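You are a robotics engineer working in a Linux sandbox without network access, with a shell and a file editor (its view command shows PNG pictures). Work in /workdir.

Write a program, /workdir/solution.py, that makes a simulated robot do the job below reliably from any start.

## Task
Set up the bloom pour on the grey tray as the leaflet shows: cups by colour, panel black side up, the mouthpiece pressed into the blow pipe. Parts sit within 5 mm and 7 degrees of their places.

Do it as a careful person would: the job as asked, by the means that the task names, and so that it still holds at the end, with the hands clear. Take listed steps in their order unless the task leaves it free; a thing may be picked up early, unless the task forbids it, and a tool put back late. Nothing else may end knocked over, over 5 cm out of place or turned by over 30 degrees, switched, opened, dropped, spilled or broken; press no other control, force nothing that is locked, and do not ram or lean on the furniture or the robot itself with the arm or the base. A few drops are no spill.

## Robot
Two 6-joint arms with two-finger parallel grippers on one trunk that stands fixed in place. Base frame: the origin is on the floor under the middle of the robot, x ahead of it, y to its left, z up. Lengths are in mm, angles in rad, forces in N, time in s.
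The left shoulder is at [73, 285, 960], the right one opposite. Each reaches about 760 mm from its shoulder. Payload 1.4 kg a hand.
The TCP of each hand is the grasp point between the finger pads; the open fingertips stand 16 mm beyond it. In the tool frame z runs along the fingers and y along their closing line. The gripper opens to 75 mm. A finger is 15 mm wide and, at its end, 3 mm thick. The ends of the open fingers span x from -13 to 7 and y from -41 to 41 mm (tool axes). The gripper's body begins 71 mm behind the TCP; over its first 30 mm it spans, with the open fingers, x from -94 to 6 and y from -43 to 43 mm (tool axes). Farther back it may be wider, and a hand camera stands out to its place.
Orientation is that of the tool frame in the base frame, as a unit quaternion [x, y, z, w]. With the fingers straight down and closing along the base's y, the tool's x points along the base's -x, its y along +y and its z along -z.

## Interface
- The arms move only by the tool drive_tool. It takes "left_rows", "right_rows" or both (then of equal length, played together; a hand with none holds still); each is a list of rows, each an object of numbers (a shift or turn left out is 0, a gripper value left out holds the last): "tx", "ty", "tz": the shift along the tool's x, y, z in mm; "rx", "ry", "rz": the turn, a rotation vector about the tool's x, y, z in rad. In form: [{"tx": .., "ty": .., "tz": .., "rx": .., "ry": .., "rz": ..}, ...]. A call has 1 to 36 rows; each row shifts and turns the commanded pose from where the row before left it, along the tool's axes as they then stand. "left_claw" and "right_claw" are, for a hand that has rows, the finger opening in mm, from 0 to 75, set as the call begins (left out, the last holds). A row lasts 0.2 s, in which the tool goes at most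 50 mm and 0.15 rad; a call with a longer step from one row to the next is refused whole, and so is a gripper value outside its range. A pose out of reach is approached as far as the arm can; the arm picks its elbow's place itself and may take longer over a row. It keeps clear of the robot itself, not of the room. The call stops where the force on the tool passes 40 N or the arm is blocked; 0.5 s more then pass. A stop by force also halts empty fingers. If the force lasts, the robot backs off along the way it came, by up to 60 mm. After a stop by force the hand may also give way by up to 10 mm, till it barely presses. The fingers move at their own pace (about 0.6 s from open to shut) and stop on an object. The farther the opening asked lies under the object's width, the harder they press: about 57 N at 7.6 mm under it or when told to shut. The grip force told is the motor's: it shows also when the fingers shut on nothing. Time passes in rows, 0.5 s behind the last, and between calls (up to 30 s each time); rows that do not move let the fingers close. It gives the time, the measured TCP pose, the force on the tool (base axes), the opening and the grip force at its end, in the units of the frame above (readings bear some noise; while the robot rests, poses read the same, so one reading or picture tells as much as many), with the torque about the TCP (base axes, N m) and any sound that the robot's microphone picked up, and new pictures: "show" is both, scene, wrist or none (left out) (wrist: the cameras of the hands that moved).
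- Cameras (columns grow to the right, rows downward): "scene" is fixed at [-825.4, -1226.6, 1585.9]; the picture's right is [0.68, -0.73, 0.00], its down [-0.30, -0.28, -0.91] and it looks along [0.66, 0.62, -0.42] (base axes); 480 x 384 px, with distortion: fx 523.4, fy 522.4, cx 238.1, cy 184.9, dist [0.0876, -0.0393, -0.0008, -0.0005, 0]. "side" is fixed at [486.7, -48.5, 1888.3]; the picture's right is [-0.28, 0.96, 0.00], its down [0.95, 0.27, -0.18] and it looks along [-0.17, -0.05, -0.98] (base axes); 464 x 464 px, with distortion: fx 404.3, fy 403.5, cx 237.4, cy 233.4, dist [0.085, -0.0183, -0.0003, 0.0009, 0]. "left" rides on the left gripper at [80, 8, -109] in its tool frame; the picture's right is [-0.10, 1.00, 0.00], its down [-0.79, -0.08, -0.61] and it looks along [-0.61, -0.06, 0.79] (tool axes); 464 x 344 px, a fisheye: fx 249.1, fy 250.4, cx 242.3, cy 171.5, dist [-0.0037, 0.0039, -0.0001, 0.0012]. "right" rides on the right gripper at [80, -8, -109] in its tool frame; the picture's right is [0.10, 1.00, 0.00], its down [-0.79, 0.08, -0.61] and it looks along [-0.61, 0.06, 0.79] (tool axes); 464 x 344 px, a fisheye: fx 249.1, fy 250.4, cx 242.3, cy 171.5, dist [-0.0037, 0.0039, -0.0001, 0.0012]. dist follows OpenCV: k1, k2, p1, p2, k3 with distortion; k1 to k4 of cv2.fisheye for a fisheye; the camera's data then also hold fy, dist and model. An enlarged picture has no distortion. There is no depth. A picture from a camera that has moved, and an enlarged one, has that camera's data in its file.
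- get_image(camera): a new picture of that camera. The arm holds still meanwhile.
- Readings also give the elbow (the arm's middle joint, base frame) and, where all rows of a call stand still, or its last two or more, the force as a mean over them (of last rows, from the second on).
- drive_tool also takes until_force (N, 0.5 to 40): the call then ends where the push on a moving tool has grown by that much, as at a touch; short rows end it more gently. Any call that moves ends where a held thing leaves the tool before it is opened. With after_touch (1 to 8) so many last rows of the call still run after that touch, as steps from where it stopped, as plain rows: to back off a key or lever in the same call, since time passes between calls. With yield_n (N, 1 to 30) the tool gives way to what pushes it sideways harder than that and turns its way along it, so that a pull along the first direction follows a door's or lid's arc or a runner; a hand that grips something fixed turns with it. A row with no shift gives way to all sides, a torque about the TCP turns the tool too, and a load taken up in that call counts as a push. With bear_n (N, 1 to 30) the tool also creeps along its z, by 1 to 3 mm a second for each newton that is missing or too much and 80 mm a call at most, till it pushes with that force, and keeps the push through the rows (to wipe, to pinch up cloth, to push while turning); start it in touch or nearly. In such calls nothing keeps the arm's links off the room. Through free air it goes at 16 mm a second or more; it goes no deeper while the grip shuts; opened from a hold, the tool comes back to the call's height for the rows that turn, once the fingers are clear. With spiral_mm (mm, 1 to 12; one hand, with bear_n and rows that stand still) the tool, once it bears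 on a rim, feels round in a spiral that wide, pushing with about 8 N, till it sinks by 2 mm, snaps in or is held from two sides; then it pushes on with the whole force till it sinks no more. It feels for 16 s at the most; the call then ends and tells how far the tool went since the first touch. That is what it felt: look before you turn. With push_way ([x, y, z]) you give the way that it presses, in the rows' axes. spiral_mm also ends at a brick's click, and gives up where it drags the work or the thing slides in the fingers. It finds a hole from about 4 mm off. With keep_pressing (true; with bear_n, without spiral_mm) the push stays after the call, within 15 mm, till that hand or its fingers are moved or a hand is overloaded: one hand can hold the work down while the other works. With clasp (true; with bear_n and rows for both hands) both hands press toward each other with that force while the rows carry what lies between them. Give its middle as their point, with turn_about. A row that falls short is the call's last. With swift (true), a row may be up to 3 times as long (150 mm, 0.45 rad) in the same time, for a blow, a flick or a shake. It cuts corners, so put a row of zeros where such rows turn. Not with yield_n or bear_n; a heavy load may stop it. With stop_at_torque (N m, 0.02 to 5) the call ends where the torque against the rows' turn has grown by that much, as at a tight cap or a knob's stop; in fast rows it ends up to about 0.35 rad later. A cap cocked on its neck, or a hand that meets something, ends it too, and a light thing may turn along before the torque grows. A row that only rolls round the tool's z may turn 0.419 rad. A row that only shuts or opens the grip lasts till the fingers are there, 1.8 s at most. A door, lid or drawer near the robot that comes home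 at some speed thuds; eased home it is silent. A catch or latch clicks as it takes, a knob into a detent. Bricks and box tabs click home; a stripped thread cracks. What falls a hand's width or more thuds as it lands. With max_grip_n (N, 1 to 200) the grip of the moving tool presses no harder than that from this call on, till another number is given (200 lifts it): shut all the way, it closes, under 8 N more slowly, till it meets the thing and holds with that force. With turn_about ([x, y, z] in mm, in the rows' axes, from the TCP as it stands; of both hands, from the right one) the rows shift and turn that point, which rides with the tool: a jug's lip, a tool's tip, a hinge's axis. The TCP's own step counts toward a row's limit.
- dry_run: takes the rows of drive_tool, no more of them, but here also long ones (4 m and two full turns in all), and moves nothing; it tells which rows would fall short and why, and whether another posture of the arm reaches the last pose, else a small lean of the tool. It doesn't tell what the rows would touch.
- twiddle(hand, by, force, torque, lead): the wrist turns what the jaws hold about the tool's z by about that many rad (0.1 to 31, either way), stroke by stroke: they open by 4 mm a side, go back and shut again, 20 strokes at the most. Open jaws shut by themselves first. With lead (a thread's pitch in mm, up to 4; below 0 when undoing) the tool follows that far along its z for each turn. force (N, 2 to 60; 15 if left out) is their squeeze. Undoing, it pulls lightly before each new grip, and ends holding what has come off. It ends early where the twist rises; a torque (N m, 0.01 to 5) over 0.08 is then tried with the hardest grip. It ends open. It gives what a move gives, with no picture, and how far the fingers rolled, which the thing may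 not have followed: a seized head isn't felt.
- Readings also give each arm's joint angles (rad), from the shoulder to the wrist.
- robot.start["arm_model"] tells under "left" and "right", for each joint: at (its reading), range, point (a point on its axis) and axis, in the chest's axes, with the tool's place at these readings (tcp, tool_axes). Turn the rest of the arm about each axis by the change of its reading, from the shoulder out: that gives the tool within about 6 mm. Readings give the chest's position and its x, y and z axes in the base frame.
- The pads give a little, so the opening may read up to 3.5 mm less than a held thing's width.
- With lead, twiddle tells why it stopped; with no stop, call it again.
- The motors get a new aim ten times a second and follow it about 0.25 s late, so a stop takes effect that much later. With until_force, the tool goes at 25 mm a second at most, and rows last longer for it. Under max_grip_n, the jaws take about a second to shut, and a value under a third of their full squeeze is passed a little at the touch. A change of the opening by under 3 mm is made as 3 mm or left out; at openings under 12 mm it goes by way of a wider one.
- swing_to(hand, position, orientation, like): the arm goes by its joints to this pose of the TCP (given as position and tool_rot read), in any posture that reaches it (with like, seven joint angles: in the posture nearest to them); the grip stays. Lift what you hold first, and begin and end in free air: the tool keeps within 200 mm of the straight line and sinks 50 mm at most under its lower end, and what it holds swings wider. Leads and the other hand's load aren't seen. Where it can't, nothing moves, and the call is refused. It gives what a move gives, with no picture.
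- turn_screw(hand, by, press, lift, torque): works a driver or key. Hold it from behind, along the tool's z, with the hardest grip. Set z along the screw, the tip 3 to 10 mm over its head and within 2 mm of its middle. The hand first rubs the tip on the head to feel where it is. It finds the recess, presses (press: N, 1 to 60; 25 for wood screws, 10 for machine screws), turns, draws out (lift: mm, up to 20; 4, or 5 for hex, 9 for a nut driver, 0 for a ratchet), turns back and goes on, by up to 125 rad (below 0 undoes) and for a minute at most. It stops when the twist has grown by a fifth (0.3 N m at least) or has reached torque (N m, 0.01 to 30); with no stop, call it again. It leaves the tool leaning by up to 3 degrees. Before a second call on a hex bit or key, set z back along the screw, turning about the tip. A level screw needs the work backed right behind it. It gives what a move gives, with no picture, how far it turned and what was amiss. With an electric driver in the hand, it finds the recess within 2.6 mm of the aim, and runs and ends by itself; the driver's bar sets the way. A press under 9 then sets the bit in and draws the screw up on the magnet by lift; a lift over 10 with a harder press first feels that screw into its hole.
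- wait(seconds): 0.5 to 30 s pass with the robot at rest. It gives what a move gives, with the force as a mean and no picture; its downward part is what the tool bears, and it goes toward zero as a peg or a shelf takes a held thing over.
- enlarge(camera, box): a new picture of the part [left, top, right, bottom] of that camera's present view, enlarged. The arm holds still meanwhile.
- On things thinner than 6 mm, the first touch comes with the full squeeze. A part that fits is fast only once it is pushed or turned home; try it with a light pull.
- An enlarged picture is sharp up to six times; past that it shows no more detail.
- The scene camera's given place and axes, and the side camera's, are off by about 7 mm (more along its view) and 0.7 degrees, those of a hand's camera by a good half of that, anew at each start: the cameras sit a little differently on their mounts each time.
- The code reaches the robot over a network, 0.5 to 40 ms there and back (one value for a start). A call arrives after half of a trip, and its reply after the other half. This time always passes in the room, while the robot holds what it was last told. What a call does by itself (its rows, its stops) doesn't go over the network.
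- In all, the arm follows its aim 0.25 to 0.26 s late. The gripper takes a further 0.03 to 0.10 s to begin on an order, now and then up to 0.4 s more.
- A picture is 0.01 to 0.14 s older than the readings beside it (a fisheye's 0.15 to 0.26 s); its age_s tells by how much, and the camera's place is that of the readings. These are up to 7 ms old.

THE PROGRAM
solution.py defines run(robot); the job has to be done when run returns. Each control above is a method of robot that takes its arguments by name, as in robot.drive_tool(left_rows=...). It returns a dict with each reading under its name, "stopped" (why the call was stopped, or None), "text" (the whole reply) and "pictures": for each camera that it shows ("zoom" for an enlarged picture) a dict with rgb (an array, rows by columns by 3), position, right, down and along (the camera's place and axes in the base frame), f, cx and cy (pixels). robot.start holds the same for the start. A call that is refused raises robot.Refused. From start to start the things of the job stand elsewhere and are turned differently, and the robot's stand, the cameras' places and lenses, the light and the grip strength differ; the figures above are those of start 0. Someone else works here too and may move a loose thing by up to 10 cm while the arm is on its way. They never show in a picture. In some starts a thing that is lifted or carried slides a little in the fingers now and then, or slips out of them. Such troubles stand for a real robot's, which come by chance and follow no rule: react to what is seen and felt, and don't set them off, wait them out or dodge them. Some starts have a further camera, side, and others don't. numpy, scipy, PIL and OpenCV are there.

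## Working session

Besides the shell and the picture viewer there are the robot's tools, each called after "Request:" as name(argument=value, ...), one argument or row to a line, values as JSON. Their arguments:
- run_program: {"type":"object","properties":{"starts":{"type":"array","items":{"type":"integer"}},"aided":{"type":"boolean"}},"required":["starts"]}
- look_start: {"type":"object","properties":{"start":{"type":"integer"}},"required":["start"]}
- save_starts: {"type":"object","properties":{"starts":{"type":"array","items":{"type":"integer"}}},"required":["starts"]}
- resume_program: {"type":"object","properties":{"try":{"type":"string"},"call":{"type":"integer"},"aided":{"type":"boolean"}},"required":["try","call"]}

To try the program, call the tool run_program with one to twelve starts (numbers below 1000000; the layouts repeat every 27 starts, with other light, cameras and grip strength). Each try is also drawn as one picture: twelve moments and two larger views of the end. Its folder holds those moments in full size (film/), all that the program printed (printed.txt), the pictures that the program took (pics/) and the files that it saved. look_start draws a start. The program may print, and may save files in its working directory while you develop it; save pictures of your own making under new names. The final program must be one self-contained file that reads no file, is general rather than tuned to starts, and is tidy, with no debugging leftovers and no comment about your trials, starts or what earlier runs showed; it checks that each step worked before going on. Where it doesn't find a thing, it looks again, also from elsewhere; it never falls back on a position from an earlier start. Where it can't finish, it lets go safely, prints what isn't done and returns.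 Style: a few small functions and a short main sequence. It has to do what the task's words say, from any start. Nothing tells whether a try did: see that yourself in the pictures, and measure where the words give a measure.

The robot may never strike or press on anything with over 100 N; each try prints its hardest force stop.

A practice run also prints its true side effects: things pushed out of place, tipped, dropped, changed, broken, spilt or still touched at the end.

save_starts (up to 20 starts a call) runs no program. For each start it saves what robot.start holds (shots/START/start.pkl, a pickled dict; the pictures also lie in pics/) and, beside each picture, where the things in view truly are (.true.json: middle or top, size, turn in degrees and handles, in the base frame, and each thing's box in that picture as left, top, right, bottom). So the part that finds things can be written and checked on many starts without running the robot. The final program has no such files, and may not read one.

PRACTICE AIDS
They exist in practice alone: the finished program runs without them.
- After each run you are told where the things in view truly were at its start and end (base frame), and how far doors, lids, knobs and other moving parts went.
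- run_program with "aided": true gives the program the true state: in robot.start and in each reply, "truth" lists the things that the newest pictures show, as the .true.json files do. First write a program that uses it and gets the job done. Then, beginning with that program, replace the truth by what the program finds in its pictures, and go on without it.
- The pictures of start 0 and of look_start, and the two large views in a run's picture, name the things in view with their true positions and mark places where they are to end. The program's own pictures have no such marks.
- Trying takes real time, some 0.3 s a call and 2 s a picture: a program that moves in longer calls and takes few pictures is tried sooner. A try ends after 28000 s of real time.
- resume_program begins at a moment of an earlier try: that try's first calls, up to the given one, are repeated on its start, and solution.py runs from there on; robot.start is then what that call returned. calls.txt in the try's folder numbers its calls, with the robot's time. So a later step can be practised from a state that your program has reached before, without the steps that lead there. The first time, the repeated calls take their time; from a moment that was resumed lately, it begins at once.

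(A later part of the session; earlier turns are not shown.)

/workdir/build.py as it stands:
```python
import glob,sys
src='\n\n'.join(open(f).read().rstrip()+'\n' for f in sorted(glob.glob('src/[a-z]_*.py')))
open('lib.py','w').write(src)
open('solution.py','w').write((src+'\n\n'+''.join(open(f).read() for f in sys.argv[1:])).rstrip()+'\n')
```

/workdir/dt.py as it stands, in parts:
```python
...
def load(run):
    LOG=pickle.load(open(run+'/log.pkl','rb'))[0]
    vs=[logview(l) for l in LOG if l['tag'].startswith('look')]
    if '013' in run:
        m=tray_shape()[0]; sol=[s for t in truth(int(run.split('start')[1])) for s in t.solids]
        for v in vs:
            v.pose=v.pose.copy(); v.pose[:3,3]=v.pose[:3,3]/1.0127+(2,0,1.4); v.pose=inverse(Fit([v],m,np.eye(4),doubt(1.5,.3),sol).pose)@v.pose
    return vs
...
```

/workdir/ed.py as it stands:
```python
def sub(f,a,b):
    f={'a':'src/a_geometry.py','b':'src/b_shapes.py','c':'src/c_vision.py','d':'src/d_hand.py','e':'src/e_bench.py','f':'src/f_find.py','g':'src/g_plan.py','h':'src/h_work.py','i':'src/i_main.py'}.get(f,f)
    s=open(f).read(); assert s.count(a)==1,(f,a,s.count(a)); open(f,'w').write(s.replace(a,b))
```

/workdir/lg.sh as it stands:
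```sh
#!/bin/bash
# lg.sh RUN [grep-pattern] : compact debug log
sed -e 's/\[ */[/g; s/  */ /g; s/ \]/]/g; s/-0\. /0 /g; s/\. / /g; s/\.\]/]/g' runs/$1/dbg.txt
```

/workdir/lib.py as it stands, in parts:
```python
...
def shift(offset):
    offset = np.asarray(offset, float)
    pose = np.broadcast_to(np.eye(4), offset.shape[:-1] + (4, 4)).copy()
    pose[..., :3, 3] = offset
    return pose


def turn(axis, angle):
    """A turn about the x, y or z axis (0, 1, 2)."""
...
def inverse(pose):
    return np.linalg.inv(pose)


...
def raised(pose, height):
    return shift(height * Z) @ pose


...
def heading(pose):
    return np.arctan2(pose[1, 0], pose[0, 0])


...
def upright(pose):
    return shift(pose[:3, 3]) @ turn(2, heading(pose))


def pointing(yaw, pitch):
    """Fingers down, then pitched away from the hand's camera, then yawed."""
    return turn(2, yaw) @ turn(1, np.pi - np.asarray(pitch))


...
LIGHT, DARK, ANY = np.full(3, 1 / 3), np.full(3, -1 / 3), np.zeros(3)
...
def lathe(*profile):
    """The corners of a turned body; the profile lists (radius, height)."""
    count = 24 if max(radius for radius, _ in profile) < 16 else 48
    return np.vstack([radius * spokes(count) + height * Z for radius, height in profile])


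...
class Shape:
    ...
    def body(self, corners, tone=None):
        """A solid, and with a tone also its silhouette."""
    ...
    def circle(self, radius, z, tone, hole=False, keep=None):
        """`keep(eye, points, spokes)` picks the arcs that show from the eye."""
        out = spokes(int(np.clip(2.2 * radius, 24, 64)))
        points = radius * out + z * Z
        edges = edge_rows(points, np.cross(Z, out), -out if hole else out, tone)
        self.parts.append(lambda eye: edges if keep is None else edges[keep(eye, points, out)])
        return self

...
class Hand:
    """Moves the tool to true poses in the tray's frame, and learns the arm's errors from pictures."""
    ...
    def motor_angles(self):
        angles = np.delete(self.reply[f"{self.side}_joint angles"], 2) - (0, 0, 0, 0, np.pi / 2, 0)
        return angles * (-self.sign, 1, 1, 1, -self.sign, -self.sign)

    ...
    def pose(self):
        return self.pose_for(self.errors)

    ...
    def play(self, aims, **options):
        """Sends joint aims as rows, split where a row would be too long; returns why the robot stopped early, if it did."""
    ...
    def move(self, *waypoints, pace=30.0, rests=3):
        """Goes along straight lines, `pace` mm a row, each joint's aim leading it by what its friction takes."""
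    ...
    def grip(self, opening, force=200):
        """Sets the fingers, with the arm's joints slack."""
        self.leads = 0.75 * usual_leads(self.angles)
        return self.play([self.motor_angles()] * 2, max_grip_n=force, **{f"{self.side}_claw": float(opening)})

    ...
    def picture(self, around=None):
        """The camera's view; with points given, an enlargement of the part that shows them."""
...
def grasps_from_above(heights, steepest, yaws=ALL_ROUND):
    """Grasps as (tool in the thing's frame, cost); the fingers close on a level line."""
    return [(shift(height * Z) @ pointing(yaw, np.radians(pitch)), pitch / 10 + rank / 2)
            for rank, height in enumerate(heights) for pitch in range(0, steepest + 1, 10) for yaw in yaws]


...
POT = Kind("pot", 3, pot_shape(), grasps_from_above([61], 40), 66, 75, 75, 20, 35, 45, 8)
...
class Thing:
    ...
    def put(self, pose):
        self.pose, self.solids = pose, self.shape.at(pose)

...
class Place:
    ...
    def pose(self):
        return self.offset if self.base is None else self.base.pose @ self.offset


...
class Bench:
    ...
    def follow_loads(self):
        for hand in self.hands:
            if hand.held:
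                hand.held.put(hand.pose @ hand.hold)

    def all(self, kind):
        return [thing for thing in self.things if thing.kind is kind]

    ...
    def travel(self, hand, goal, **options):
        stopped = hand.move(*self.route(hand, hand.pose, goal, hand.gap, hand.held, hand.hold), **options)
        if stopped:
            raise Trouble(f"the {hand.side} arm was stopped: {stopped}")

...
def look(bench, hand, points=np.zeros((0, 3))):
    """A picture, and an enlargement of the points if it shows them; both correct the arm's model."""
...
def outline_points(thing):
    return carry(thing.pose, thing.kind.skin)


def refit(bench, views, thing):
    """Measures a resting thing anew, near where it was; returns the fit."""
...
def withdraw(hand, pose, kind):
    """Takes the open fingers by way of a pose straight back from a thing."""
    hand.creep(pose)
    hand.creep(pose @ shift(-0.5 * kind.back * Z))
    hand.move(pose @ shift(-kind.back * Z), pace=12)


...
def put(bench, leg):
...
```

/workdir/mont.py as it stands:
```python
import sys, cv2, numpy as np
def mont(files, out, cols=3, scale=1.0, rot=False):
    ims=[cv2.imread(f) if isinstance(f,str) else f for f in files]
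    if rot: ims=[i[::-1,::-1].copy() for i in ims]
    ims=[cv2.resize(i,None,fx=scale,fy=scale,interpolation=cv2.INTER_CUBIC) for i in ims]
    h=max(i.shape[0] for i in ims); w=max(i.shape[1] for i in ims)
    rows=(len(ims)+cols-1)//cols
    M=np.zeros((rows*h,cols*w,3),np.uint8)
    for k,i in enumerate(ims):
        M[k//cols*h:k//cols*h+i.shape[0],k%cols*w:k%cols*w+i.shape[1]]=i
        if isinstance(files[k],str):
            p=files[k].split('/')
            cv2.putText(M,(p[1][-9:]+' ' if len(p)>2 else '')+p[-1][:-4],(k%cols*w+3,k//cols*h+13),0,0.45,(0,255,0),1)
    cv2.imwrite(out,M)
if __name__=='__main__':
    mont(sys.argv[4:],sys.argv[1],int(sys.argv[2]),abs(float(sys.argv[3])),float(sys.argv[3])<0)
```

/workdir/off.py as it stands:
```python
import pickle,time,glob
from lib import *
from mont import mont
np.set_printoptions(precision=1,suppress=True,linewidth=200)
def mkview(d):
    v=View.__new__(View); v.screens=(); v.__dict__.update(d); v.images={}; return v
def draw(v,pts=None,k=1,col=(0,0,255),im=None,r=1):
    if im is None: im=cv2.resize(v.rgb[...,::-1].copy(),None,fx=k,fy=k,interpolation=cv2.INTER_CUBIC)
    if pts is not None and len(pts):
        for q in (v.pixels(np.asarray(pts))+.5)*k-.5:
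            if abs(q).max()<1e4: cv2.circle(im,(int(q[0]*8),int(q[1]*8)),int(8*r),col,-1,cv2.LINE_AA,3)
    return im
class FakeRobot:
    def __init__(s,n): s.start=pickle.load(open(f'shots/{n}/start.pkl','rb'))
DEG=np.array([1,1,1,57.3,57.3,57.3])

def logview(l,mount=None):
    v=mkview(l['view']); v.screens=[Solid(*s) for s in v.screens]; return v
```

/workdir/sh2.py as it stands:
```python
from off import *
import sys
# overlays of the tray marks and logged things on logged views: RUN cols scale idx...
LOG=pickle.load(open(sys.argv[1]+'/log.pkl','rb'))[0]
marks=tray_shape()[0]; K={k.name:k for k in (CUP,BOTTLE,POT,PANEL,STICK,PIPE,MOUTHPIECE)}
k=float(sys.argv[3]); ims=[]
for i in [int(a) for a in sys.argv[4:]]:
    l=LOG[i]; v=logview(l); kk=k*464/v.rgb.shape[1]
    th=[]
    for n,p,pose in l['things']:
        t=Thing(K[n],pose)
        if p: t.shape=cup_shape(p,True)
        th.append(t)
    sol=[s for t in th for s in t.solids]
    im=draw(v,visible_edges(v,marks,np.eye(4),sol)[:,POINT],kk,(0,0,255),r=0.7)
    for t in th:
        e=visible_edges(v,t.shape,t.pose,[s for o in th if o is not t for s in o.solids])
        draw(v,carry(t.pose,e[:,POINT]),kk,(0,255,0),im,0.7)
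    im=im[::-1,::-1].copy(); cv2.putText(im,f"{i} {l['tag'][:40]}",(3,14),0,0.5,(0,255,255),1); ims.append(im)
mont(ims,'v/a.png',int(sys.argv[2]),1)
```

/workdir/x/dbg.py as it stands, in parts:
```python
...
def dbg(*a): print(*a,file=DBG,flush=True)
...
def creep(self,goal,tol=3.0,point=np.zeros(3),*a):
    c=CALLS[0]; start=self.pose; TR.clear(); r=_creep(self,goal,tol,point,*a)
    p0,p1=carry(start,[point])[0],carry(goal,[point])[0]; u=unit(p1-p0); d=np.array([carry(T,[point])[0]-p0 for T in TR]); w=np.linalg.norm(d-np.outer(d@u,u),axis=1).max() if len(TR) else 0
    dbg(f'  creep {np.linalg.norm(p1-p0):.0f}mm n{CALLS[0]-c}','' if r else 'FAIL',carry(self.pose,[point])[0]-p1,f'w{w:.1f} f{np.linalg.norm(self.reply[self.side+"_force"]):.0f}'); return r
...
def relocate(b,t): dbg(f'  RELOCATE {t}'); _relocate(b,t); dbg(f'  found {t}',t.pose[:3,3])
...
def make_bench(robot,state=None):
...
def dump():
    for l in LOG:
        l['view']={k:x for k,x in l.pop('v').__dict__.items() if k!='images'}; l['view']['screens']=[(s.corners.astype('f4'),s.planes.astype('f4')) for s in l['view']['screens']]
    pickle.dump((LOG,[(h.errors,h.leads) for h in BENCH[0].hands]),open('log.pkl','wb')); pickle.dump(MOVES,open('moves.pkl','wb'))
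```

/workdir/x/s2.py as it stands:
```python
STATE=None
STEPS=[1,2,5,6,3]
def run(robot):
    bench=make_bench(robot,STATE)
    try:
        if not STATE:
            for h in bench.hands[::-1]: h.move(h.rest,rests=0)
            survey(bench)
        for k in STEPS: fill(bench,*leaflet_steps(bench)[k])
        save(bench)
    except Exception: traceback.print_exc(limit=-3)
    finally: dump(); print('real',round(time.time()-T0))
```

```bash
cd /workdir && python - <<'EOF'
from ed import sub
sub('d','''        return self.play([self.motor_angles()] * 2, max_grip_n''','''        self.play([self.motor_angles()])
        self.play([self.aim] * 3, max_grip_n''')
EOF
cat > mk.sh <<'EOF'
#!/bin/bash
# mk.sh STATE|None "steps"
cd /workdir
S=$1; [ "$S" != None ] && S="'/workdir/runs/$1'"
sed -i "s#^STATE=.*#STATE=$S#; s#^STEPS=.*#STEPS=[$2]#" x/s2.py
python build.py x/dbg.py x/s2.py; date
EOF
chmod +x mk.sh; ./mk.sh 021_start7/state36.pkl 1,2,5,6,3
```

```text
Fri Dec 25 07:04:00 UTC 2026
```

Request:
resume_program(
  try="021_start7",
  call=36,
)

```text
start 7: the program ran to its end; ended at 243 s after 118 calls; force stops 0; side effects: bs pot1 broken; picture: runs/022_start7/film.png
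truly, at the start (base frame, mm): stand pot middle [492.0, 287.0, 759.0], turned -130.0 degrees; stand pot middle [492.0, 412.0, 759.0], turned 180.0 degrees; primed oval panel middle [317.0, 352.0, 787.0], turned -90.0 degrees; mixing stick middle [533.0, -145.0, 794.0], turned 0.0 degrees; lidded black paint cup middle [342.0, -258.0, 754.0], turned -90.0 degrees; lidded white paint cup middle [241.0, -326.0, 754.0], turned 93.0 degrees; stand pot middle [437.0, -250.0, 759.0], turned -80.0 degrees; lidded pink paint cup middle [267.0, -258.0, 754.0], turned -90.0 degrees; mixing stick middle [533.0, -268.0, 794.0], turned 0.0 degrees; mixing stick middle [533.0, -186.0, 794.0], turned 0.0 degrees; lidded yellow paint cup middle [267.0, -178.0, 754.0], turned -90.0 degrees; mixing stick middle [533.0, -309.0, 794.0], turned 0.0 degrees; lidded purple paint cup middle [342.0, -178.0, 754.0], turned -90.0 degrees; activator bottle middle [330.0, -358.0, 771.0], turned 100.0 degrees; short blow pipe middle [427.0, -345.0, 802.0], turned 180.0 degrees; mixing stick middle [533.0, -227.0, 794.0], turned 0.0 degrees
truly, at the end (base frame, mm): stand pot middle [492.0, 287.0, 759.0], turned -130.0 degrees; stand pot middle [492.0, 412.0, 759.0], turned 180.0 degrees; primed oval panel middle [317.0, 352.0, 787.0], turned -90.0 degrees; mixing stick middle [533.0, -145.0, 794.0], turned 0.0 degrees; lidded black paint cup middle [342.0, -258.0, 754.0], turned -90.0 degrees; lidded white paint cup middle [241.0, -326.0, 754.0], turned 93.0 degrees; stand pot middle [437.0, -250.0, 759.0], turned -80.0 degrees; lidded pink paint cup middle [267.0, -258.0, 754.0], turned -90.0 degrees; mixing stick middle [533.0, -268.0, 794.0], turned 0.0 degrees; mixing stick middle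 [533.0, -186.0, 794.0], turned 0.0 degrees; lidded yellow paint cup middle [267.0, -178.0, 754.0], turned -90.0 degrees; mixing stick middle [533.0, -309.0, 794.0], turned 0.0 degrees; lidded purple paint cup middle [342.0, -178.0, 754.0], turned -90.0 degrees; activator bottle middle [426.0, 175.0, 776.0], turned 94.0 degrees; short blow pipe middle [427.0, -345.0, 802.0], turned 180.0 degrees; mixing stick middle [533.0, -227.0, 794.0], turned 0.0 degrees
the fingers did not get hold of the pot
Traceback (most recent call last):
  File "solution.py", line 1493, in check_around
    relocate(bench, each)
    ~~~~~~~~^^^^^^^^^^^^^
  File "solution.py", line 1721, in relocate
    def relocate(b,t): dbg(f'  RELOCATE {t}'); _relocate(b,t); dbg(f'  found {t}',t.pose[:3,3])
                                               ~~~~~~~~~^^^^^
  File "solution.py", line 1365, in relocate
    raise Lost(f"the {thing} was not found again")
<run_path>.Lost: the pot was not found again
real 176
```

```bash
cd /workdir && ./lg.sh 022_start7 | grep -v " cal" | head -60 | cut -c1-150
```

```text
 grip 56 -> 56.1 0N z 297.4
 #1 refit bottle 144/0.62 [1.3 1.2 0 0.1 0.1 0.8] -> [-61.1 -403.1 0.3] yaw 8 lean 0.1
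 creep 8mm n3 [-0.9 0.4 0.4] w3.9 f6
 creep 55mm n9 [0.6 -0.2 -0.3] w2.0 f3
 #2 refit bottle 79/0.81 [0.8 0.1 0.8 -0.1 0 -1.3] -> [-60.4 -402.9 1] yaw 7 lean 0.1
 creep 1mm n2 [-0.3 -0.4 -0.8] w1.0 f5
 grip 0 -> 24.8 23N z 42.3
 creep 23mm n5 [-0.2 0.1 1.3] w1.0 f4
 #4 hold 131/0.73 [0.6 -2.6 -0.1 0.1 0.5 0.1]
 creep 11mm n4 [-0.5 -0.2 1.1] w3.8 f2
 #6 hold 131/0.73 [0 -0.2 0 0.2 -0.2 -0.3]
 creep 3mm n2 [-0.4 -0.1 -0.2] w3.1 f9
 creep 8mm n4 [0.4 0.7 0.8] w4.1 f3
 creep 12mm n3 [0.5 1.5 2.6] w1.4 f9
 grip 46 -> 45.9 0N z 46.6
 creep 2mm n1 [-1 -1.3 -1.5] w0.0 f3
 creep 30mm n7 [0.9 -0.6 0.8] w5.0 f11
 #8 refit bottle 116/0.72 [-0.3 0.4 -0.1 0 0 0.1] -> [34.7 128.4 4.9] yaw 0 lean 0.0
 PUT bottle misfit [0.5 0]
 grip 75 -> 75.1 0N z 287.6
 #10 refit pot 377/0.64 [0.8 0.3 -0.2 0.3 -0.5 -1.7] -> [101 240.7 0.1] yaw -2 lean 0.6
 creep 6mm n4 [-0.1 -0.5 -0.5] w2.1 f3
 creep 39mm n7 [-1.7 -0.5 -1.8] w1.8 f8
 #11 refit pot 192/0.70 [1 -0.7 0.7 0 -0.1 -0.1] -> [101.9 239.9 0.8] yaw -2 lean 0.7
 creep 4mm n1 [0.6 0.6 0.3] w0.7 f3
 grip 0 -> 57.5 11N z 62.1
 SOUND 117 heard: crack
 grip 75 -> 74.8 0N z 62.1
 creep 1mm n1 [0.4 0.6 1.8] w1.5 f8
 creep 21mm n5 [-0.8 0.1 -0.5] w2.3 f3
 grip 75 -> 74.8 0N z 289.5
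 #13 refit pot 138/0.23 [-2.5 6.7 0.7 1.1 0 -0.4] -> [101.9 239.9 0.8] yaw -2 lean 0.7
 RELOCATE pot
```

```bash
cd /workdir && python sh2.py runs/022_start7 3 1.0 10 11 13; grep -rh -i "pot" shots/0/pics/000_side.true.json | head -3; python - <<'EOF'
import json
for t in json.load(open('/workdir/shots/0/pics/000_side.true.json'))['things']:
    if 'pot' in t['name'] or 'cup' in t['name'] and 'wh' in t['name'] or 'bottle' in t['name'] or 'pipe' in t['name'] or 'panel' in t['name']: print(t)
EOF
```

```text
{"time_s": 0.0, "things": [{"name": "stand pot", "centre": [472.0, 236.0, 759.0], "size": [95.0, 95.0, 61.0], "yaw": -101.0, "tilt": 0, "foot_top_z": [729.0, 790.0], "box": [317, 310, 352, 344]}, {"name": "stand pot", "centre": [442.0, 362.0, 759.0], "size": [95.0, 95.0, 61.0], "yaw": 180.0, "tilt": 0, "foot_top_z": [729.0, 790.0], "box": [364, 312, 401, 347]}, {"name": "primed oval panel", "centre": [267.0, 302.0, 787.0], "size": [220.0, 150.0, 6.0], "yaw": -90.0, "tilt": 0, "foot_top_z": [784.0, 790.0], "box": [340, 233, 422, 290]}, {"name": "mixing stick", "centre": [483.0, -195.0, 794.0], "size": [18.0, 2.0, 130.0], "yaw": 0.0, "tilt": 1, "foot_top_z": [729.0, 859.0], "box": [178, 282, 186, 289]}, {"name": "lidded black paint cup", "centre": [292.0, -308.0, 754.0], "size": [50.0, 50.0, 50.0], "yaw": -90.0, "tilt": 0, "foot_top_z": [729.0, 779.0], "box": [156, 200, 175, 220]}, {"name": "lidded white paint cup", "centre": [220.0, -404.0, 754.0], "size": [50.0, 50.0, 50.0], "yaw": -76.0, "tilt": 0, "foot_top_z": [729.0, 779.0], "box": [132, 168, 152, 188]}, {"name": "stand pot", "centre": [387.0, -300.0, 759.0], "size": [95.0, 95.0, 61.0], "yaw": -80.0, "tilt": 0, "foot_top_z": [729.0, 790.0], "box": [144, 229, 178, 261]}, {"name": "lidded pink paint cup", "centre":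 [217.0, -308.0, 754.0], "size": [50.0, 50.0, 50.0], "yaw": -90.0, "tilt": 0, "foot_top_z": [729.0, 779.0], "box": [165, 176, 182, 195]}, {"name": "mixing stick", "centre": [483.0, -318.0, 794.0], "size": [18.0, 2.0, 130.0], "yaw": 0.0, "tilt": 1, "foot_top_z": [729.0, 859.0], "box": [132, 269, 143, 277]}, {"name": "mixing stick", "centre": [483.0, -236.0, 794.0], "size": [18.0, 2.0, 130.0], "yaw": 0.0, "tilt": 1, "foot_top_z": [729.0, 859.0], "box": [163, 278, 172, 285]}, {"name": "lidded yellow paint cup", "centre": [217.0, -228.0, 754.0], "size": [50.0, 50.0, 50.0], "yaw": -90.0, "tilt": 0, "foot_top_z": [729.0, 779.0], "box": [191, 184, 210, 204]}, {"name": "mixing stick", "centre": [483.0, -359.0, 794.0], "size": [18.0, 2.0, 130.0], "yaw": 0.0, "tilt": 1, "foot_top_z": [729.0, 859.0], "box": [116, 264, 129, 273]}, {"name": "lidded purple paint cup", "centre": [292.0, -228.0, 754.0], "size": [50.0, 50.0, 50.0], "yaw": -90.0, "tilt": 0, "foot_top_z": [729.0, 779.0], "box": [183, 208, 202, 227]}, {"name": "activator bottle", "centre": [326.0, -403.0, 771.0], "size": [28.0, 28.0, 84.0], "yaw": -24.0, "tilt": 0, "foot_top_z": [729.0, 813.0], "box": [124, 207, 139, 220]}, {"name": "short blow pipe", "centre": [377.0, -395.0, 802.0], "size": [23.0, 23.0, 146.0], "yaw": 180.0, "tilt": 0, "foot_top_z": [729.0, 875.0], "box": [111, 218, 130, 233]}, {"name": "mixing stick", "centre": [483.0, -277.0, 794.0], "size": [18.0, 2.0, 130.0], "yaw": 0.0, "tilt": 1, "foot_top_z": [729.0, 859.0], "box": [147, 273, 157, 281]}]}
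{'name': 'stand pot', 'centre': [472.0, 236.0, 759.0], 'size': [95.0, 95.0, 61.0], 'yaw': -101.0, 'tilt': 0, 'foot_top_z': [729.0, 790.0], 'box': [317, 310, 352, 344]}
{'name': 'stand pot', 'centre': [442.0, 362.0, 759.0], 'size': [95.0, 95.0, 61.0], 'yaw': 180.0, 'tilt': 0, 'foot_top_z': [729.0, 790.0], 'box': [364, 312, 401, 347]}
{'name': 'primed oval panel', 'centre': [267.0, 302.0, 787.0], 'size': [220.0, 150.0, 6.0], 'yaw': -90.0, 'tilt': 0, 'foot_top_z': [784.0, 790.0], 'box': [340, 233, 422, 290]}
{'name': 'lidded white paint cup', 'centre': [220.0, -404.0, 754.0], 'size': [50.0, 50.0, 50.0], 'yaw': -76.0, 'tilt': 0, 'foot_top_z': [729.0, 779.0], 'box': [132, 168, 152, 188]}
{'name': 'stand pot', 'centre': [387.0, -300.0, 759.0], 'size': [95.0, 95.0, 61.0], 'yaw': -80.0, 'tilt': 0, 'foot_top_z': [729.0, 790.0], 'box': [144, 229, 178, 261]}
{'name': 'activator bottle', 'centre': [326.0, -403.0, 771.0], 'size': [28.0, 28.0, 84.0], 'yaw': -24.0, 'tilt': 0, 'foot_top_z': [729.0, 813.0], 'box': [124, 207, 139, 220]}
{'name': 'short blow pipe', 'centre': [377.0, -395.0, 802.0], 'size': [23.0, 23.0, 146.0], 'yaw': 180.0, 'tilt': 0, 'foot_top_z': [729.0, 875.0], 'box': [111, 218, 130, 233]}
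```

View /workdir/v/a.png

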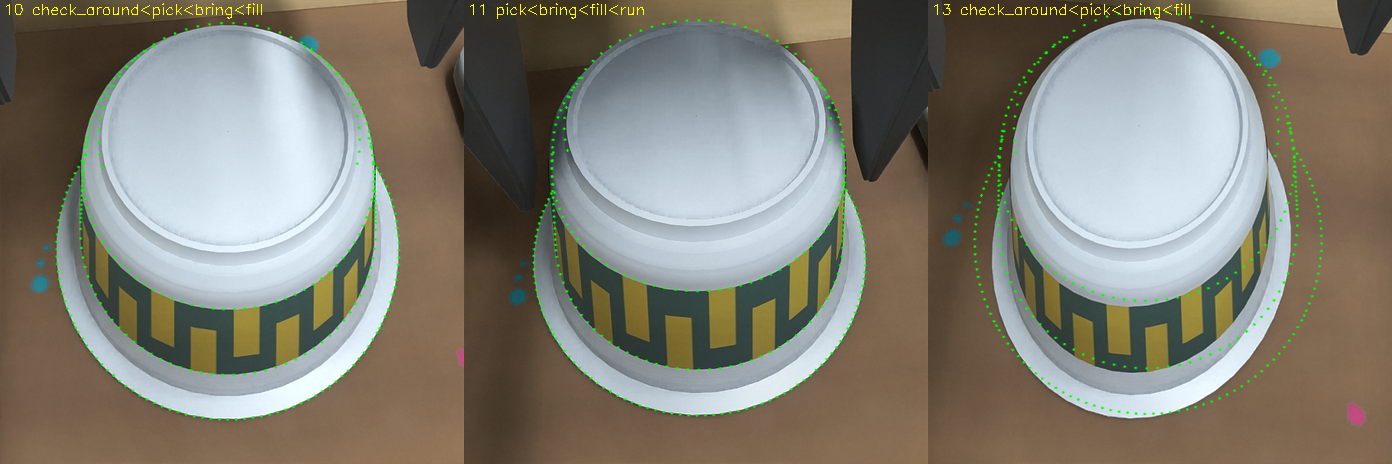

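```bash
cd /workdir && python - <<'EOF'
from ed import sub
sub('e','66, 75, 75, 20','66, 75, 75, 4')
sub('e','28, 56, 46, 25','28, 56, 46, 11')
sub('e','50, 68, 62, 14','50, 68, 62, 10')
sub('e','23, 44, 38, 30','23, 44, 38, 15')
sub('d','''self.play([self.aim] * 3, max_grip_n''','''self.play([self.aim] * (3 if force > 8 else 10), max_grip_n''')
EOF
ls runs/022_start7/state*; sed -i 's/^sed -e/grep -v "#[0-9]* cal" runs\/$1\/dbg.txt | sed -e/; s/ runs\/$1\/dbg.txt$//' lg.sh; cat lg.sh; ./mk.sh 022_start7/$(cd runs/022_start7; ls state*.pkl | sort -V | head -2 | tail -1) 2,5,6,3; grep STATE= x/s2.py
```

```text
runs/022_start7/state126.pkl
runs/022_start7/state36.pkl
runs/022_start7/state96.pkl
#!/bin/bash
# lg.sh RUN [grep-pattern] : compact debug log
grep -v "#[0-9]* cal" runs/$1/dbg.txt | sed -e 's/\[ */[/g; s/  */ /g; s/ \]/]/g; s/-0\. /0 /g; s/\. / /g; s/\.\]/]/g'
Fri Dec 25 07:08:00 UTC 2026
STATE='/workdir/runs/022_start7/state96.pkl'
```

Request:
resume_program(
  try="022_start7",
  call=96,
)

```text
start 7: the program ran to its end; ended at 236 s after 53 calls; force stops 0; side effects: none; picture: runs/023_start7/film.png
truly, at the start (base frame, mm): stand pot middle [492.0, 287.0, 759.0], turned -130.0 degrees; stand pot middle [492.0, 412.0, 759.0], turned 180.0 degrees; primed oval panel middle [317.0, 352.0, 787.0], turned -90.0 degrees; mixing stick middle [533.0, -145.0, 794.0], turned 0.0 degrees; lidded black paint cup middle [342.0, -258.0, 754.0], turned -90.0 degrees; lidded white paint cup middle [241.0, -326.0, 754.0], turned 93.0 degrees; stand pot middle [437.0, -250.0, 759.0], turned -80.0 degrees; lidded pink paint cup middle [267.0, -258.0, 754.0], turned -90.0 degrees; mixing stick middle [533.0, -268.0, 794.0], turned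 0.0 degrees; mixing stick middle [533.0, -186.0, 794.0], turned 0.0 degrees; lidded yellow paint cup middle [267.0, -178.0, 754.0], turned -90.0 degrees; mixing stick middle [533.0, -309.0, 794.0], turned 0.0 degrees; lidded purple paint cup middle [342.0, -178.0, 754.0], turned -90.0 degrees; activator bottle middle [330.0, -358.0, 771.0], turned 100.0 degrees; short blow pipe middle [427.0, -345.0, 802.0], turned 180.0 degrees; mixing stick middle [533.0, -227.0, 794.0], turned 0.0 degrees
truly, at the end (base frame, mm): stand pot middle [421.0, 171.0, 784.0], turned -159.0 degrees; stand pot middle [492.0, 412.0, 759.0], turned 180.0 degrees; primed oval panel middle [317.0, 352.0, 787.0], turned -90.0 degrees; mixing stick middle [533.0, -145.0, 794.0], turned 0.0 degrees; lidded black paint cup middle [342.0, -258.0, 754.0], turned -90.0 degrees; lidded white paint cup middle [241.0, -326.0, 754.0], turned 93.0 degrees; stand pot middle [437.0, -250.0, 759.0], turned -80.0 degrees; lidded pink paint cup middle [267.0, -258.0, 754.0], turned -90.0 degrees; mixing stick middle [533.0, -268.0, 794.0], turned 0.0 degrees; mixing stick middle [533.0, -186.0, 794.0], turned 0.0 degrees; lidded yellow paint cup middle [267.0, -178.0, 754.0], turned -90.0 degrees; mixing stick middle [533.0, -309.0, 794.0], turned 0.0 degrees; lidded purple paint cup middle [342.0, -178.0, 754.0], turned -90.0 degrees; activator bottle middle [427.0, 175.0, 776.0], turned 95.0 degrees; short blow pipe middle [427.0, -345.0, 802.0], turned 180.0 degrees; mixing stick middle [533.0, -227.0, 794.0], turned 0.0 degrees
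the left arm was stopped: stopped in row 9 (left hand): the held thing left the tool; the commanded pose is now the measured one
Traceback (most recent call last):
  File "solution.py", line 1680, in new
    r=old(*a,**k); after(r,*a,**k); return r
  File "solution.py", line 1567, in put
    bench.travel(hand, goal(place.depth + HOVER))
    ~~~~~~~~~~~~^^^^^^^^^^^^^^^^^^^^^^^^^^^^^^^^^
  File "solution.py", line 1095, in travel
    raise Trouble(f"the {hand.side} arm was stopped: {stopped}")
<run_path>.Trouble: the left arm was stopped: stopped in row 9 (left hand): the held thing left the tool; the commanded pose is now the measured one

During handling of the above exception, another exception occurred:

Traceback (most recent call last):
  File "solution.py", line 1625, in bring
    relocate(bench, thing)
    ~~~~~~~~^^^^^^^^^^^^^^
  File "solution.py", line 1721, in relocate
    def relocate(b,t): dbg(f'  RELOCATE {t}'); _relocate(b,t); dbg(f'  found {t}',t.pose[:3,3])
                                               ~~~~~~~~~^^^^^
  File "solution.py", line 1365, in relocate
    raise Lost(f"the {thing} was not found again")
<run_path>.Lost: the pot was not found again
real 141
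```

```bash
cd /workdir && ./lg.sh 023_start7 | head -30 | cut -c1-170; python - <<'EOF'
import pickle,numpy as np
for m in pickle.load(open('/workdir/runs/023_start7/moves.pkl','rb'))[14:28]: print(m['call'],len(m['aims']),m['gap'],m['held'],m['t'],end=' | ')
EOF
python sh2.py runs/023_start7 3 1.0 2 3 4
```

```text
== call 96 t45 left pot [100.1 240.3] -> [-82 -54 5] cost 7 yaw -1 pitch 0 h 61
 grip 75 -> 75.1 0N z 287.6
 #1 refit pot 374/0.63 [0.9 0.4 -0.1 0.3 -0.5 -1.7] -> [101 240.7 0.3] yaw -2 lean 0.6
 creep 5mm n4 [-0.5 -0.4 -0.5] w2.1 f3
 creep 40mm n7 [-0.8 0.3 -2.2] w1.4 f2
 #2 refit pot 186/0.68 [2.5 -0.1 -0.2 0.1 -0.3 -0.3] -> [103.5 240.5 0.1] yaw -2 lean 0.9
 creep 4mm n2 [0.4 -1 1.3] w2.0 f5
 grip 0 -> 59.2 4N z 62.9
 creep 23mm n6 [-0.5 0 -0.4] w1.6 f4
 STOP 125 stopped in row 9 (left hand): the held thing left the tool; the commanded pose is now the measured one
 AIM_HERE 126
 RELOCATE pot
114 3 75.1 None 150.3 | 115 3 75.1 None 151.2 | 116 2 75.1 None 151.9 | 117 11 59.2 None 155.2 | 118 3 59.2 pot 156.2 | 119 3 59.2 pot 157.1 | 120 3 59.2 pot 158.1 | 121 3 59.2 pot 159.0 | 122 3 59.2 pot 159.9 | 123 3 59.2 pot 160.9 | 124 2 59.2 pot 161.6 | 125 20 30.9 pot 165.1 | 127 14 0.0 None 169.2 | 129 24 0.0 None 174.6 | 
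```

View /workdir/v/a.png

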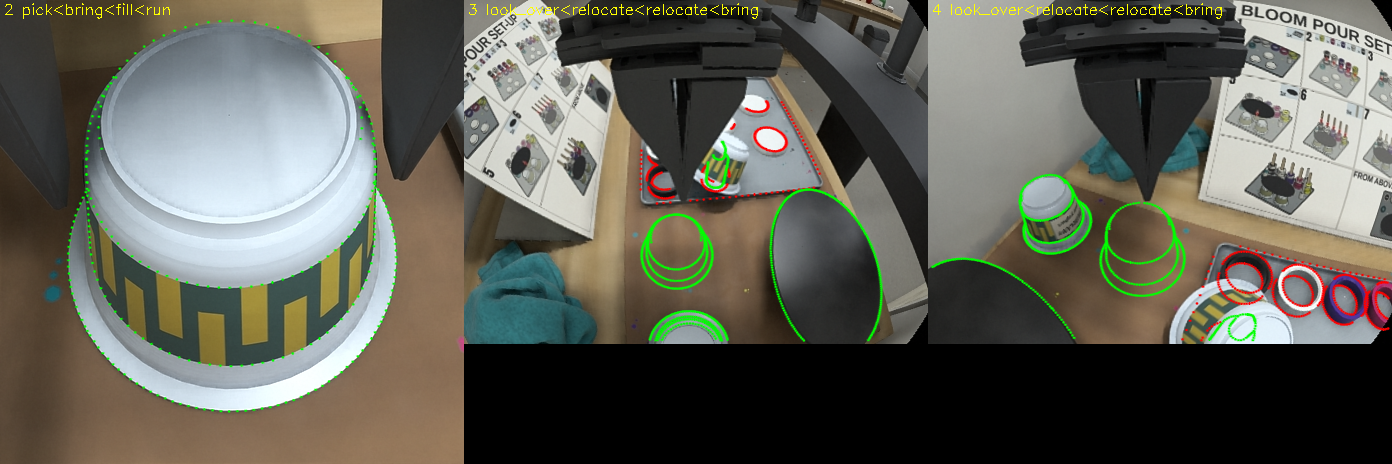

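```bash
cd /workdir && cat > tr.py <<'EOF'
from off import *
import sys
run,call=sys.argv[1],int(sys.argv[2])
LOG,E=pickle.load(open(f'runs/{run}/log.pkl','rb')); m=[m for m in pickle.load(open(f'runs/{run}/moves.pkl','rb')) if m['call']==call][0]
st=pickle.load(open(sys.argv[3],'rb')); r=FakeRobot(0); r.start=st['start']; h=Hand(r,m['side']); h.errors=E[m['side']=='right'][0]
for k,a in enumerate(list(m['aims'][:12])+[m['motors']]):
    h.angles=a; T=h.pose; print(k,T[:3,3],round(np.degrees(np.arccos(-T[2,2]))),round(np.degrees(heading(T))),end=' | ')
EOF
python tr.py 023_start7 125 runs/022_start7/state96.pkl; python rs.py pot runs/023_start7 runs/022_start7
```

```text
0 [109.2 238.2 112.3] 3 177 | 1 [ 92.1 220.7 122.2] 1 173 | 2 [ 91.1 203.5 148.4] 2 169 | 3 [ 84.1 187.2 170.4] 3 166 | 4 [ 75.7 171.6 191.1] 3 162 | 5 [ 62.1 146.1 182.3] 2 158 | 6 [ 50.9 119.9 181.2] 2 155 | 7 [ 39.9  94.1 180.2] 2 151 | 8 [ 33.8  65.8 171.2] 1 148 | 9 [ 18.8  42.2 170.9] 0 144 | 10 [  7.7  16.4 169.7] 0 140 | 11 [ -3.   -8.9 168.5] 0 135 | 12 [ 29.3  67.6 172.6] 1 147 | 11 [0.56, 0.64, 0.68, 0.72]
('flat', 0, 47, 'near') 378 med -0.52 ok 0.07
('flat', 2, 47, 'far') 241 med -0.11 ok 0.88
('flat', 11, 40, 'far') 50 med -0.13 ok 1.00
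('flat', 11, 40, 'near') 270 med -0.02 ok 0.99
('flat', 46, 34, 'far') 95 med +0.32 ok 0.54
('flat', 46, 34, 'near') 272 med -0.01 ok 0.90
('flat', 54, 32, 'far') 112 med +0.04 ok 0.85
('flat', 60, 28, 'far') 182 med -0.77 ok 0.32
('side', 0) 49 med +0.05 ok 0.92
('side', 20) 82 med +0.17 ok 0.90
('side', 40) 58 med +0.27 ok 0.79
```

```bash
cd /workdir && python - <<'EOF'
from ed import sub
sub('b','lathe((47.4, 0), (47.4, 2))','lathe((47.2, 0.5), (47.2, 2))')
sub('b','lathe((39.6, 11), (34, 45.5)), DARK).body(lathe((34, 45.5), (32.3, 53.5)), LIGHT)','lathe((39.6, 11), (34.2, 45.6)), DARK).body(lathe((34.2, 45.6), (32.3, 53.5)), LIGHT)')
sub('b','lathe((29.5, 53.5), (28.3, 61))).circle(28.5, 60.5, LIGHT, keep=far_side)','lathe((29.5, 53.5), (27.8, 60.3))).circle(28, 60, LIGHT, keep=far_side)')
sub('e','grasps_from_above([61], 40)','grasps_from_above([53], 40)')
sub('e','53], 40), 66,','53], 40), 65,')
sub('h','''            hand.held = None
            relocate''','''            bench.follow_loads()
            hand.held = None
            hand.grip(75)
            relocate''')
EOF
python build.py; python rs.py pot runs/023_start7 runs/022_start7;  ./mk.sh 022_start7/state96.pkl 2,5,6,3
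```

```text
11 [0.65, 0.67, 0.84, 0.9]
('flat', 0, 47, 'near') 378 med -0.03 ok 0.71
('flat', 2, 47, 'far') 239 med -0.02 ok 0.97
('flat', 11, 40, 'far') 48 med -0.23 ok 1.00
('flat', 11, 40, 'near') 272 med -0.09 ok 0.82
('flat', 46, 34, 'far') 99 med +0.10 ok 0.48
('flat', 46, 34, 'near') 271 med +0.04 ok 0.97
('flat', 54, 32, 'far') 155 med +0.05 ok 0.91
('flat', 60, 28, 'far') 235 med -0.08 ok 0.53
('side', 0) 49 med -0.02 ok 0.90
('side', 20) 82 med +0.00 ok 0.91
('side', 40) 58 med +0.14 ok 0.83
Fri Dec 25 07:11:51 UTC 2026
```

Request:
resume_program(
  try="022_start7",
  call=96,
)

```text
start 7: the program ran to its end; ended at 354 s after 161 calls; force stops 0; side effects: none; picture: runs/024_start7/film.png
truly, at the start (base frame, mm): stand pot middle [492.0, 287.0, 759.0], turned -130.0 degrees; stand pot middle [492.0, 412.0, 759.0], turned 180.0 degrees; primed oval panel middle [317.0, 352.0, 787.0], turned -90.0 degrees; mixing stick middle [533.0, -145.0, 794.0], turned 0.0 degrees; lidded black paint cup middle [342.0, -258.0, 754.0], turned -90.0 degrees; lidded white paint cup middle [241.0, -326.0, 754.0], turned 93.0 degrees; stand pot middle [437.0, -250.0, 759.0], turned -80.0 degrees; lidded pink paint cup middle [267.0, -258.0, 754.0], turned -90.0 degrees; mixing stick middle [533.0, -268.0, 794.0], turned 0.0 degrees; mixing stick middle [533.0, -186.0, 794.0], turned 0.0 degrees; lidded yellow paint cup middle [267.0, -178.0, 754.0], turned -90.0 degrees; mixing stick middle [533.0, -309.0, 794.0], turned 0.0 degrees; lidded purple paint cup middle [342.0, -178.0, 754.0], turned -90.0 degrees; activator bottle middle [330.0, -358.0, 771.0], turned 100.0 degrees; short blow pipe middle [427.0, -345.0, 802.0], turned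 180.0 degrees; mixing stick middle [533.0, -227.0, 794.0], turned 0.0 degrees
truly, at the end (base frame, mm): stand pot middle [399.0, 46.0, 764.0], turned 144.0 degrees; stand pot middle [553.0, 315.0, 759.0], turned -46.0 degrees; primed oval panel middle [317.0, 352.0, 787.0], turned -90.0 degrees; mixing stick middle [533.0, -145.0, 794.0], turned 0.0 degrees; lidded black paint cup middle [342.0, -258.0, 754.0], turned -90.0 degrees; lidded white paint cup middle [241.0, -326.0, 754.0], turned 93.0 degrees; stand pot middle [311.0, -7.0, 764.0], turned -167.0 degrees; lidded pink paint cup middle [267.0, -258.0, 754.0], turned -90.0 degrees; mixing stick middle [533.0, -268.0, 794.0], turned 0.0 degrees; mixing stick middle [533.0, -186.0, 794.0], turned 0.0 degrees; lidded yellow paint cup middle [267.0, -178.0, 754.0], turned -90.0 degrees; mixing stick middle [533.0, -309.0, 794.0], turned 0.0 degrees; lidded purple paint cup middle [342.0, -178.0, 754.0], turned -90.0 degrees; activator bottle middle [426.0, 175.0, 776.0], turned 94.0 degrees; short blow pipe middle [427.0, -345.0, 802.0], turned 180.0 degrees; mixing stick middle [533.0, -227.0, 794.0], turned 0.0 degrees
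the left arm was stopped: stopped in row 7 (left hand): the held thing left the tool; the commanded pose is now the measured one
Traceback (most recent call last):
  File "solution.py", line 1682, in new
    r=old(*a,**k); after(r,*a,**k); return r
  File "solution.py", line 1567, in put
    bench.travel(hand, goal(place.depth + HOVER))
    ~~~~~~~~~~~~^^^^^^^^^^^^^^^^^^^^^^^^^^^^^^^^^
  File "solution.py", line 1095, in travel
    raise Trouble(f"the {hand.side} arm was stopped: {stopped}")
<run_path>.Trouble: the left arm was stopped: stopped in row 7 (left hand): the held thing left the tool; the commanded pose is now the measured one

During handling of the above exception, another exception occurred:

Traceback (most recent call last):
  File "solution.py", line 1627, in bring
    relocate(bench, thing)
    ~~~~~~~~^^^^^^^^^^^^^^
  File "solution.py", line 1723, in relocate
    def relocate(b,t): dbg(f'  RELOCATE {t}'); _relocate(b,t); dbg(f'  found {t}',t.pose[:3,3])
                                               ~~~~~~~~~^^^^^
  File "solution.py", line 1365, in relocate
    raise Lost(f"the {thing} was not found again")
<run_path>.Lost: the pot was not found again
real 194
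```

```bash
cd /workdir && ./lg.sh 024_start7 | grep -v "creep.*n[1-9] \[" | head -50 | cut -c1-150
```

```text
== call 96 t5 left pot [100.1 240.3] -> [6 0 5] cost 7 yaw 59 pitch 0 h 53
 grip 75 -> 75.1 0N z 287.6
 #1 refit pot 477/0.77 [-0.2 0.5 0.4 0.3 -0.2 -1.1] -> [100 240.8 0.8] yaw -2 lean 0.4
 #2 refit pot 243/0.90 [1.7 -0.6 0.9 0.1 -0.3 -0.8] -> [101.7 240.2 1.6] yaw -2 lean 0.7
 grip 0 -> 62.6 4N z 56.8
 #4 hold 194/0.40 [-3.9 -0.5 11.7 0.4 1.7 0.3]
 #6 hold 206/0.42 [-0.5 0.1 1.1 0.1 0.3 0]
 grip 75 -> 74.8 0N z 73.8
 #8 refit pot 419/0.69 [0.9 2.2 -1.1 0 -0.2 1.1] -> [8.2 -0.9 3.9] yaw -89 lean 0.2
 PUT pot misfit [2.6 0.2]
== call 151 t53 right pot [44.5 -296.8] -> [-82 -54 5] cost 9 yaw 122 pitch 0 h 53
 grip 75 -> 74.8 0N z 299.9
 #10 refit pot 429/0.70 [-0.5 -0.3 -0.5 0.2 0.2 0.7] -> [44 -297.1 -0.1] yaw 3 lean 0.2
 #11 refit pot 209/0.77 [1.4 0.7 -0.9 0 0.2 0.1] -> [45.4 -296.3 -1] yaw 3 lean 0.4
 grip 0 -> 68.3 3N z 52.8
 #13 hold 239/0.47 [-3.6 -1.7 9.5 0.5 1.7 0.2]
 #15 hold 247/0.48 [-0.3 -0.1 0.8 -0.1 0.2 0.1]
 grip 75 -> 75.1 0N z 68.5
 #17 refit pot 460/0.77 [-0.5 0.4 0 0.1 0.1 -0.6] -> [-81.6 -53.5 5] yaw -91 lean 0.2
 PUT pot misfit [0.6 0.2]
== call 204 t99 left pot [100.2 365.6] -> [-82 54 5] cost 9 yaw 2 pitch 0 h 53
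 grip 75 -> 74.8 0N z 294.7
 #19 refit pot 419/0.68 [0.3 0.2 0.7 0.2 -0.2 -1.3] -> [100.5 365.8 1.2] yaw 0 lean 0.2
 #20 refit pot 226/0.82 [1 0.1 -0.5 0.1 -0.2 -0.4] -> [101.5 365.9 0.7] yaw -0 lean 0.4
 grip 0 -> 65.6 3N z 52.2
 STOP 231 stopped in row 7 (left hand): the held thing left the tool; the commanded pose is now the measured one
 AIM_HERE 232
 grip 75 -> 74.8 0N z 119.5
 RELOCATE pot
```

```bash
cd /workdir && python sh2.py runs/024_start7 4 0.8 2 4 6 8 11 13 15 20;  ./lg.sh 024_start7 | sed -n '8,18p' | cut -c1-150
```

```text
 grip 0 -> 62.6 4N z 56.8
 creep 23mm n6 [0.2 0 -0.1] w2.2 f3
 #4 hold 194/0.40 [-3.9 -0.5 11.7 0.4 1.7 0.3]
 creep 3mm n4 [0.4 0.1 -0.5] w8.5 f8
 #6 hold 206/0.42 [-0.5 0.1 1.1 0.1 0.3 0]
 creep 2mm n2 [0.6 0.1 0.4] w1.1 f8
 creep 8mm n3 [-1.2 0.3 1.4] w2.4 f8
 creep 7mm n2 [1.2 -1.5 2] w2.2 f3
 grip 75 -> 74.8 0N z 73.8
 creep 0mm n1 [0 0 0] w0.0 f2
 creep 23mm n6 [-0.6 0.5 -1.3] w1.8 f3
```

View /workdir/v/a.png

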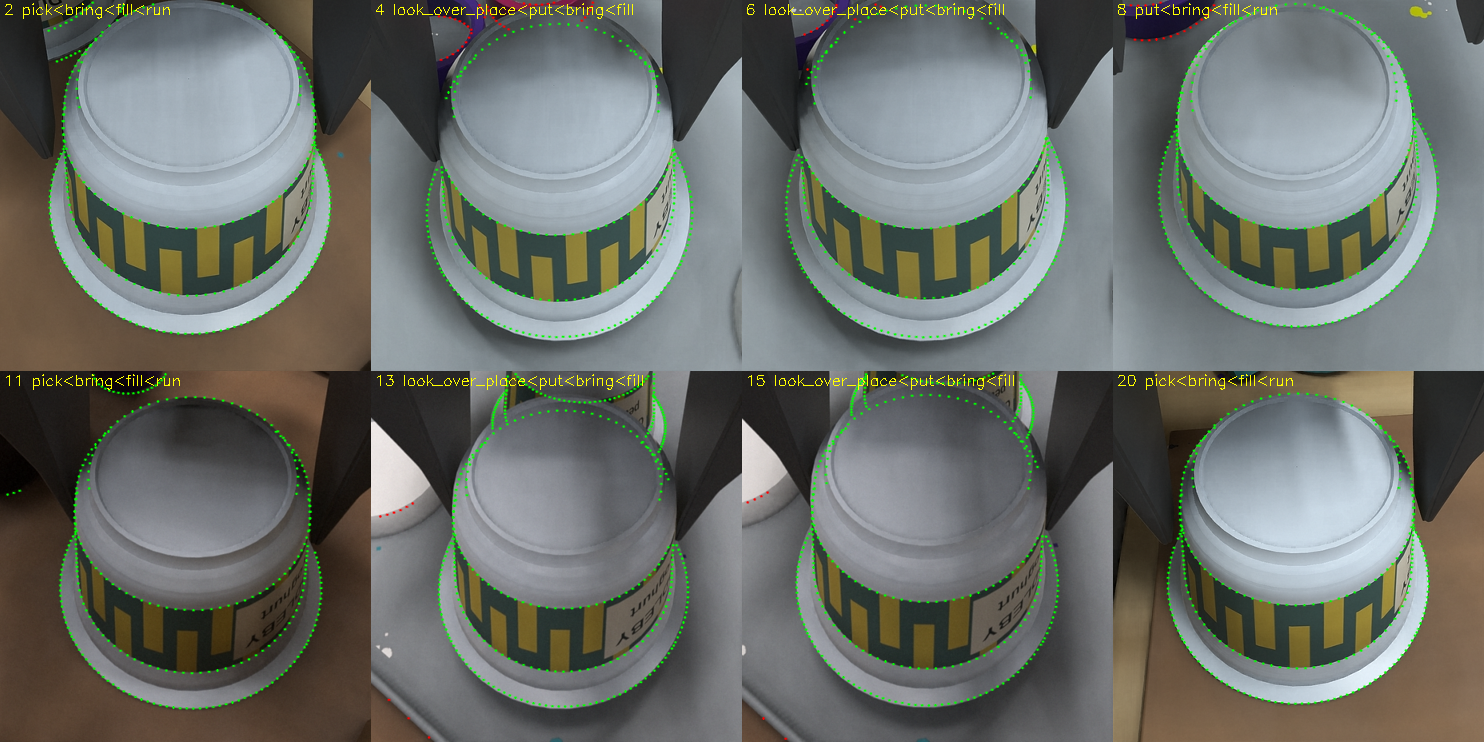

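```bash
cd /workdir && cat > x/s3.py <<'EOF'
def run(robot):
  bench=make_bench(robot,'/workdir/runs/024_start7/state204.pkl')
  try:
    h=bench.hands[0]; t=[p for p in bench.all(POT) if p.place is None][0]
    G=shift(53*Z)@pointing(0,0)
    for force in (3,4,4,6,6,8,10):
        h.grip(75); bench.travel(h,shift(t.pose[:3,3])@G@shift(-45*Z)); refit(bench,look(bench,h,outline_points(t)),t)
        T=shift(t.pose[:3,3]*(1,1,0))@G; h.creep(T,1.5); h.grip(0,force); g=[h.gap]; f=h.reply['left_grasp_force']
        h.held,h.hold=t,inverse(h.pose)@t.pose; h.creep(raised(T,20)); s=None
        A=shift((100,350,22))@G; B=shift((90,230,30))@turn(2,.5)@G; C=shift((110,280,60))@G
        for k in range(6):
            s=h.move(B,C,A); g.append(h.gap)
            if s: break
        print(force,f,g,s,h.reply['time_s'])
        if not s:
            bench.follow_loads(); h.picture(outline_points(t)); h.creep(shift((100,350,0))@G); bench.follow_loads(); t.put(upright(t.pose)); h.grip(75); h.held=None; withdraw(h,h.pose,POT)
        else:
            bench.follow_loads(); h.held=None; h.grip(75); h.move(raised(h.pose,70)); relocate(bench,t)
  except Exception: traceback.print_exc(limit=-3)
  finally: dump()
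EOF
python build.py x/dbg.py x/s3.py; ./lg.sh 017_start7 | grep "hold" | cut -c1-60 | tr '\n' ' '
```

```text
 #26 hold 265/0.73 [0.1 0.1 0.5 0.2 0 -0.1]  #28 hold 262/0.72 [0 0 0 0 0.1 0]  #30 hold 264/0.73 [0 0 0 0.1 0 0.1]  #37 hold 277/0.77 [-0.5 0.3 -0.2 -0.1 0.1 0.1]  #39 hold 133/0.76 [0.2 -0.1 -1.5 -0.4 15.1 -0.3]  #41 hold 130/0.75 [0.1 0 -0.2 -0.1 4.5 0.2]  #43 hold 139/0.80 [-0.2 -0.1 0.4 -0.1 0.4 0.3]  #50 hold 116/0.89 [-0.9 0.1 0.1 0.1 0 -0.3]  #52 hold 85/0.83 [0.1 0.1 -0.3 0 0.1 -0.1]  #59 hold 139/0.76 [0.8 -2.6 -0.4 0.1 -0.5 -0.2]  #61 hold 135/0.74 [0.1 -0.1 -0.2 0 0.2 0.2]  #68 hold 180/0.74 [-0.1 -2.8 0 0.2 -0.1 0.4]  #70 hold 173/0.70 [-0.1 -0.1 0 -0.1 0 0]  #77 hold 160/0.68 [0.8 0.2 0 0 -0.6 -0.1]  #79 hold 140/0.69 [-0.6 -0.2 0.2 -0.5 1.3 -0.8]  #81 hold 163/0.69 [0 0.1 0.2 0.3 -0.4 0.5] 
```

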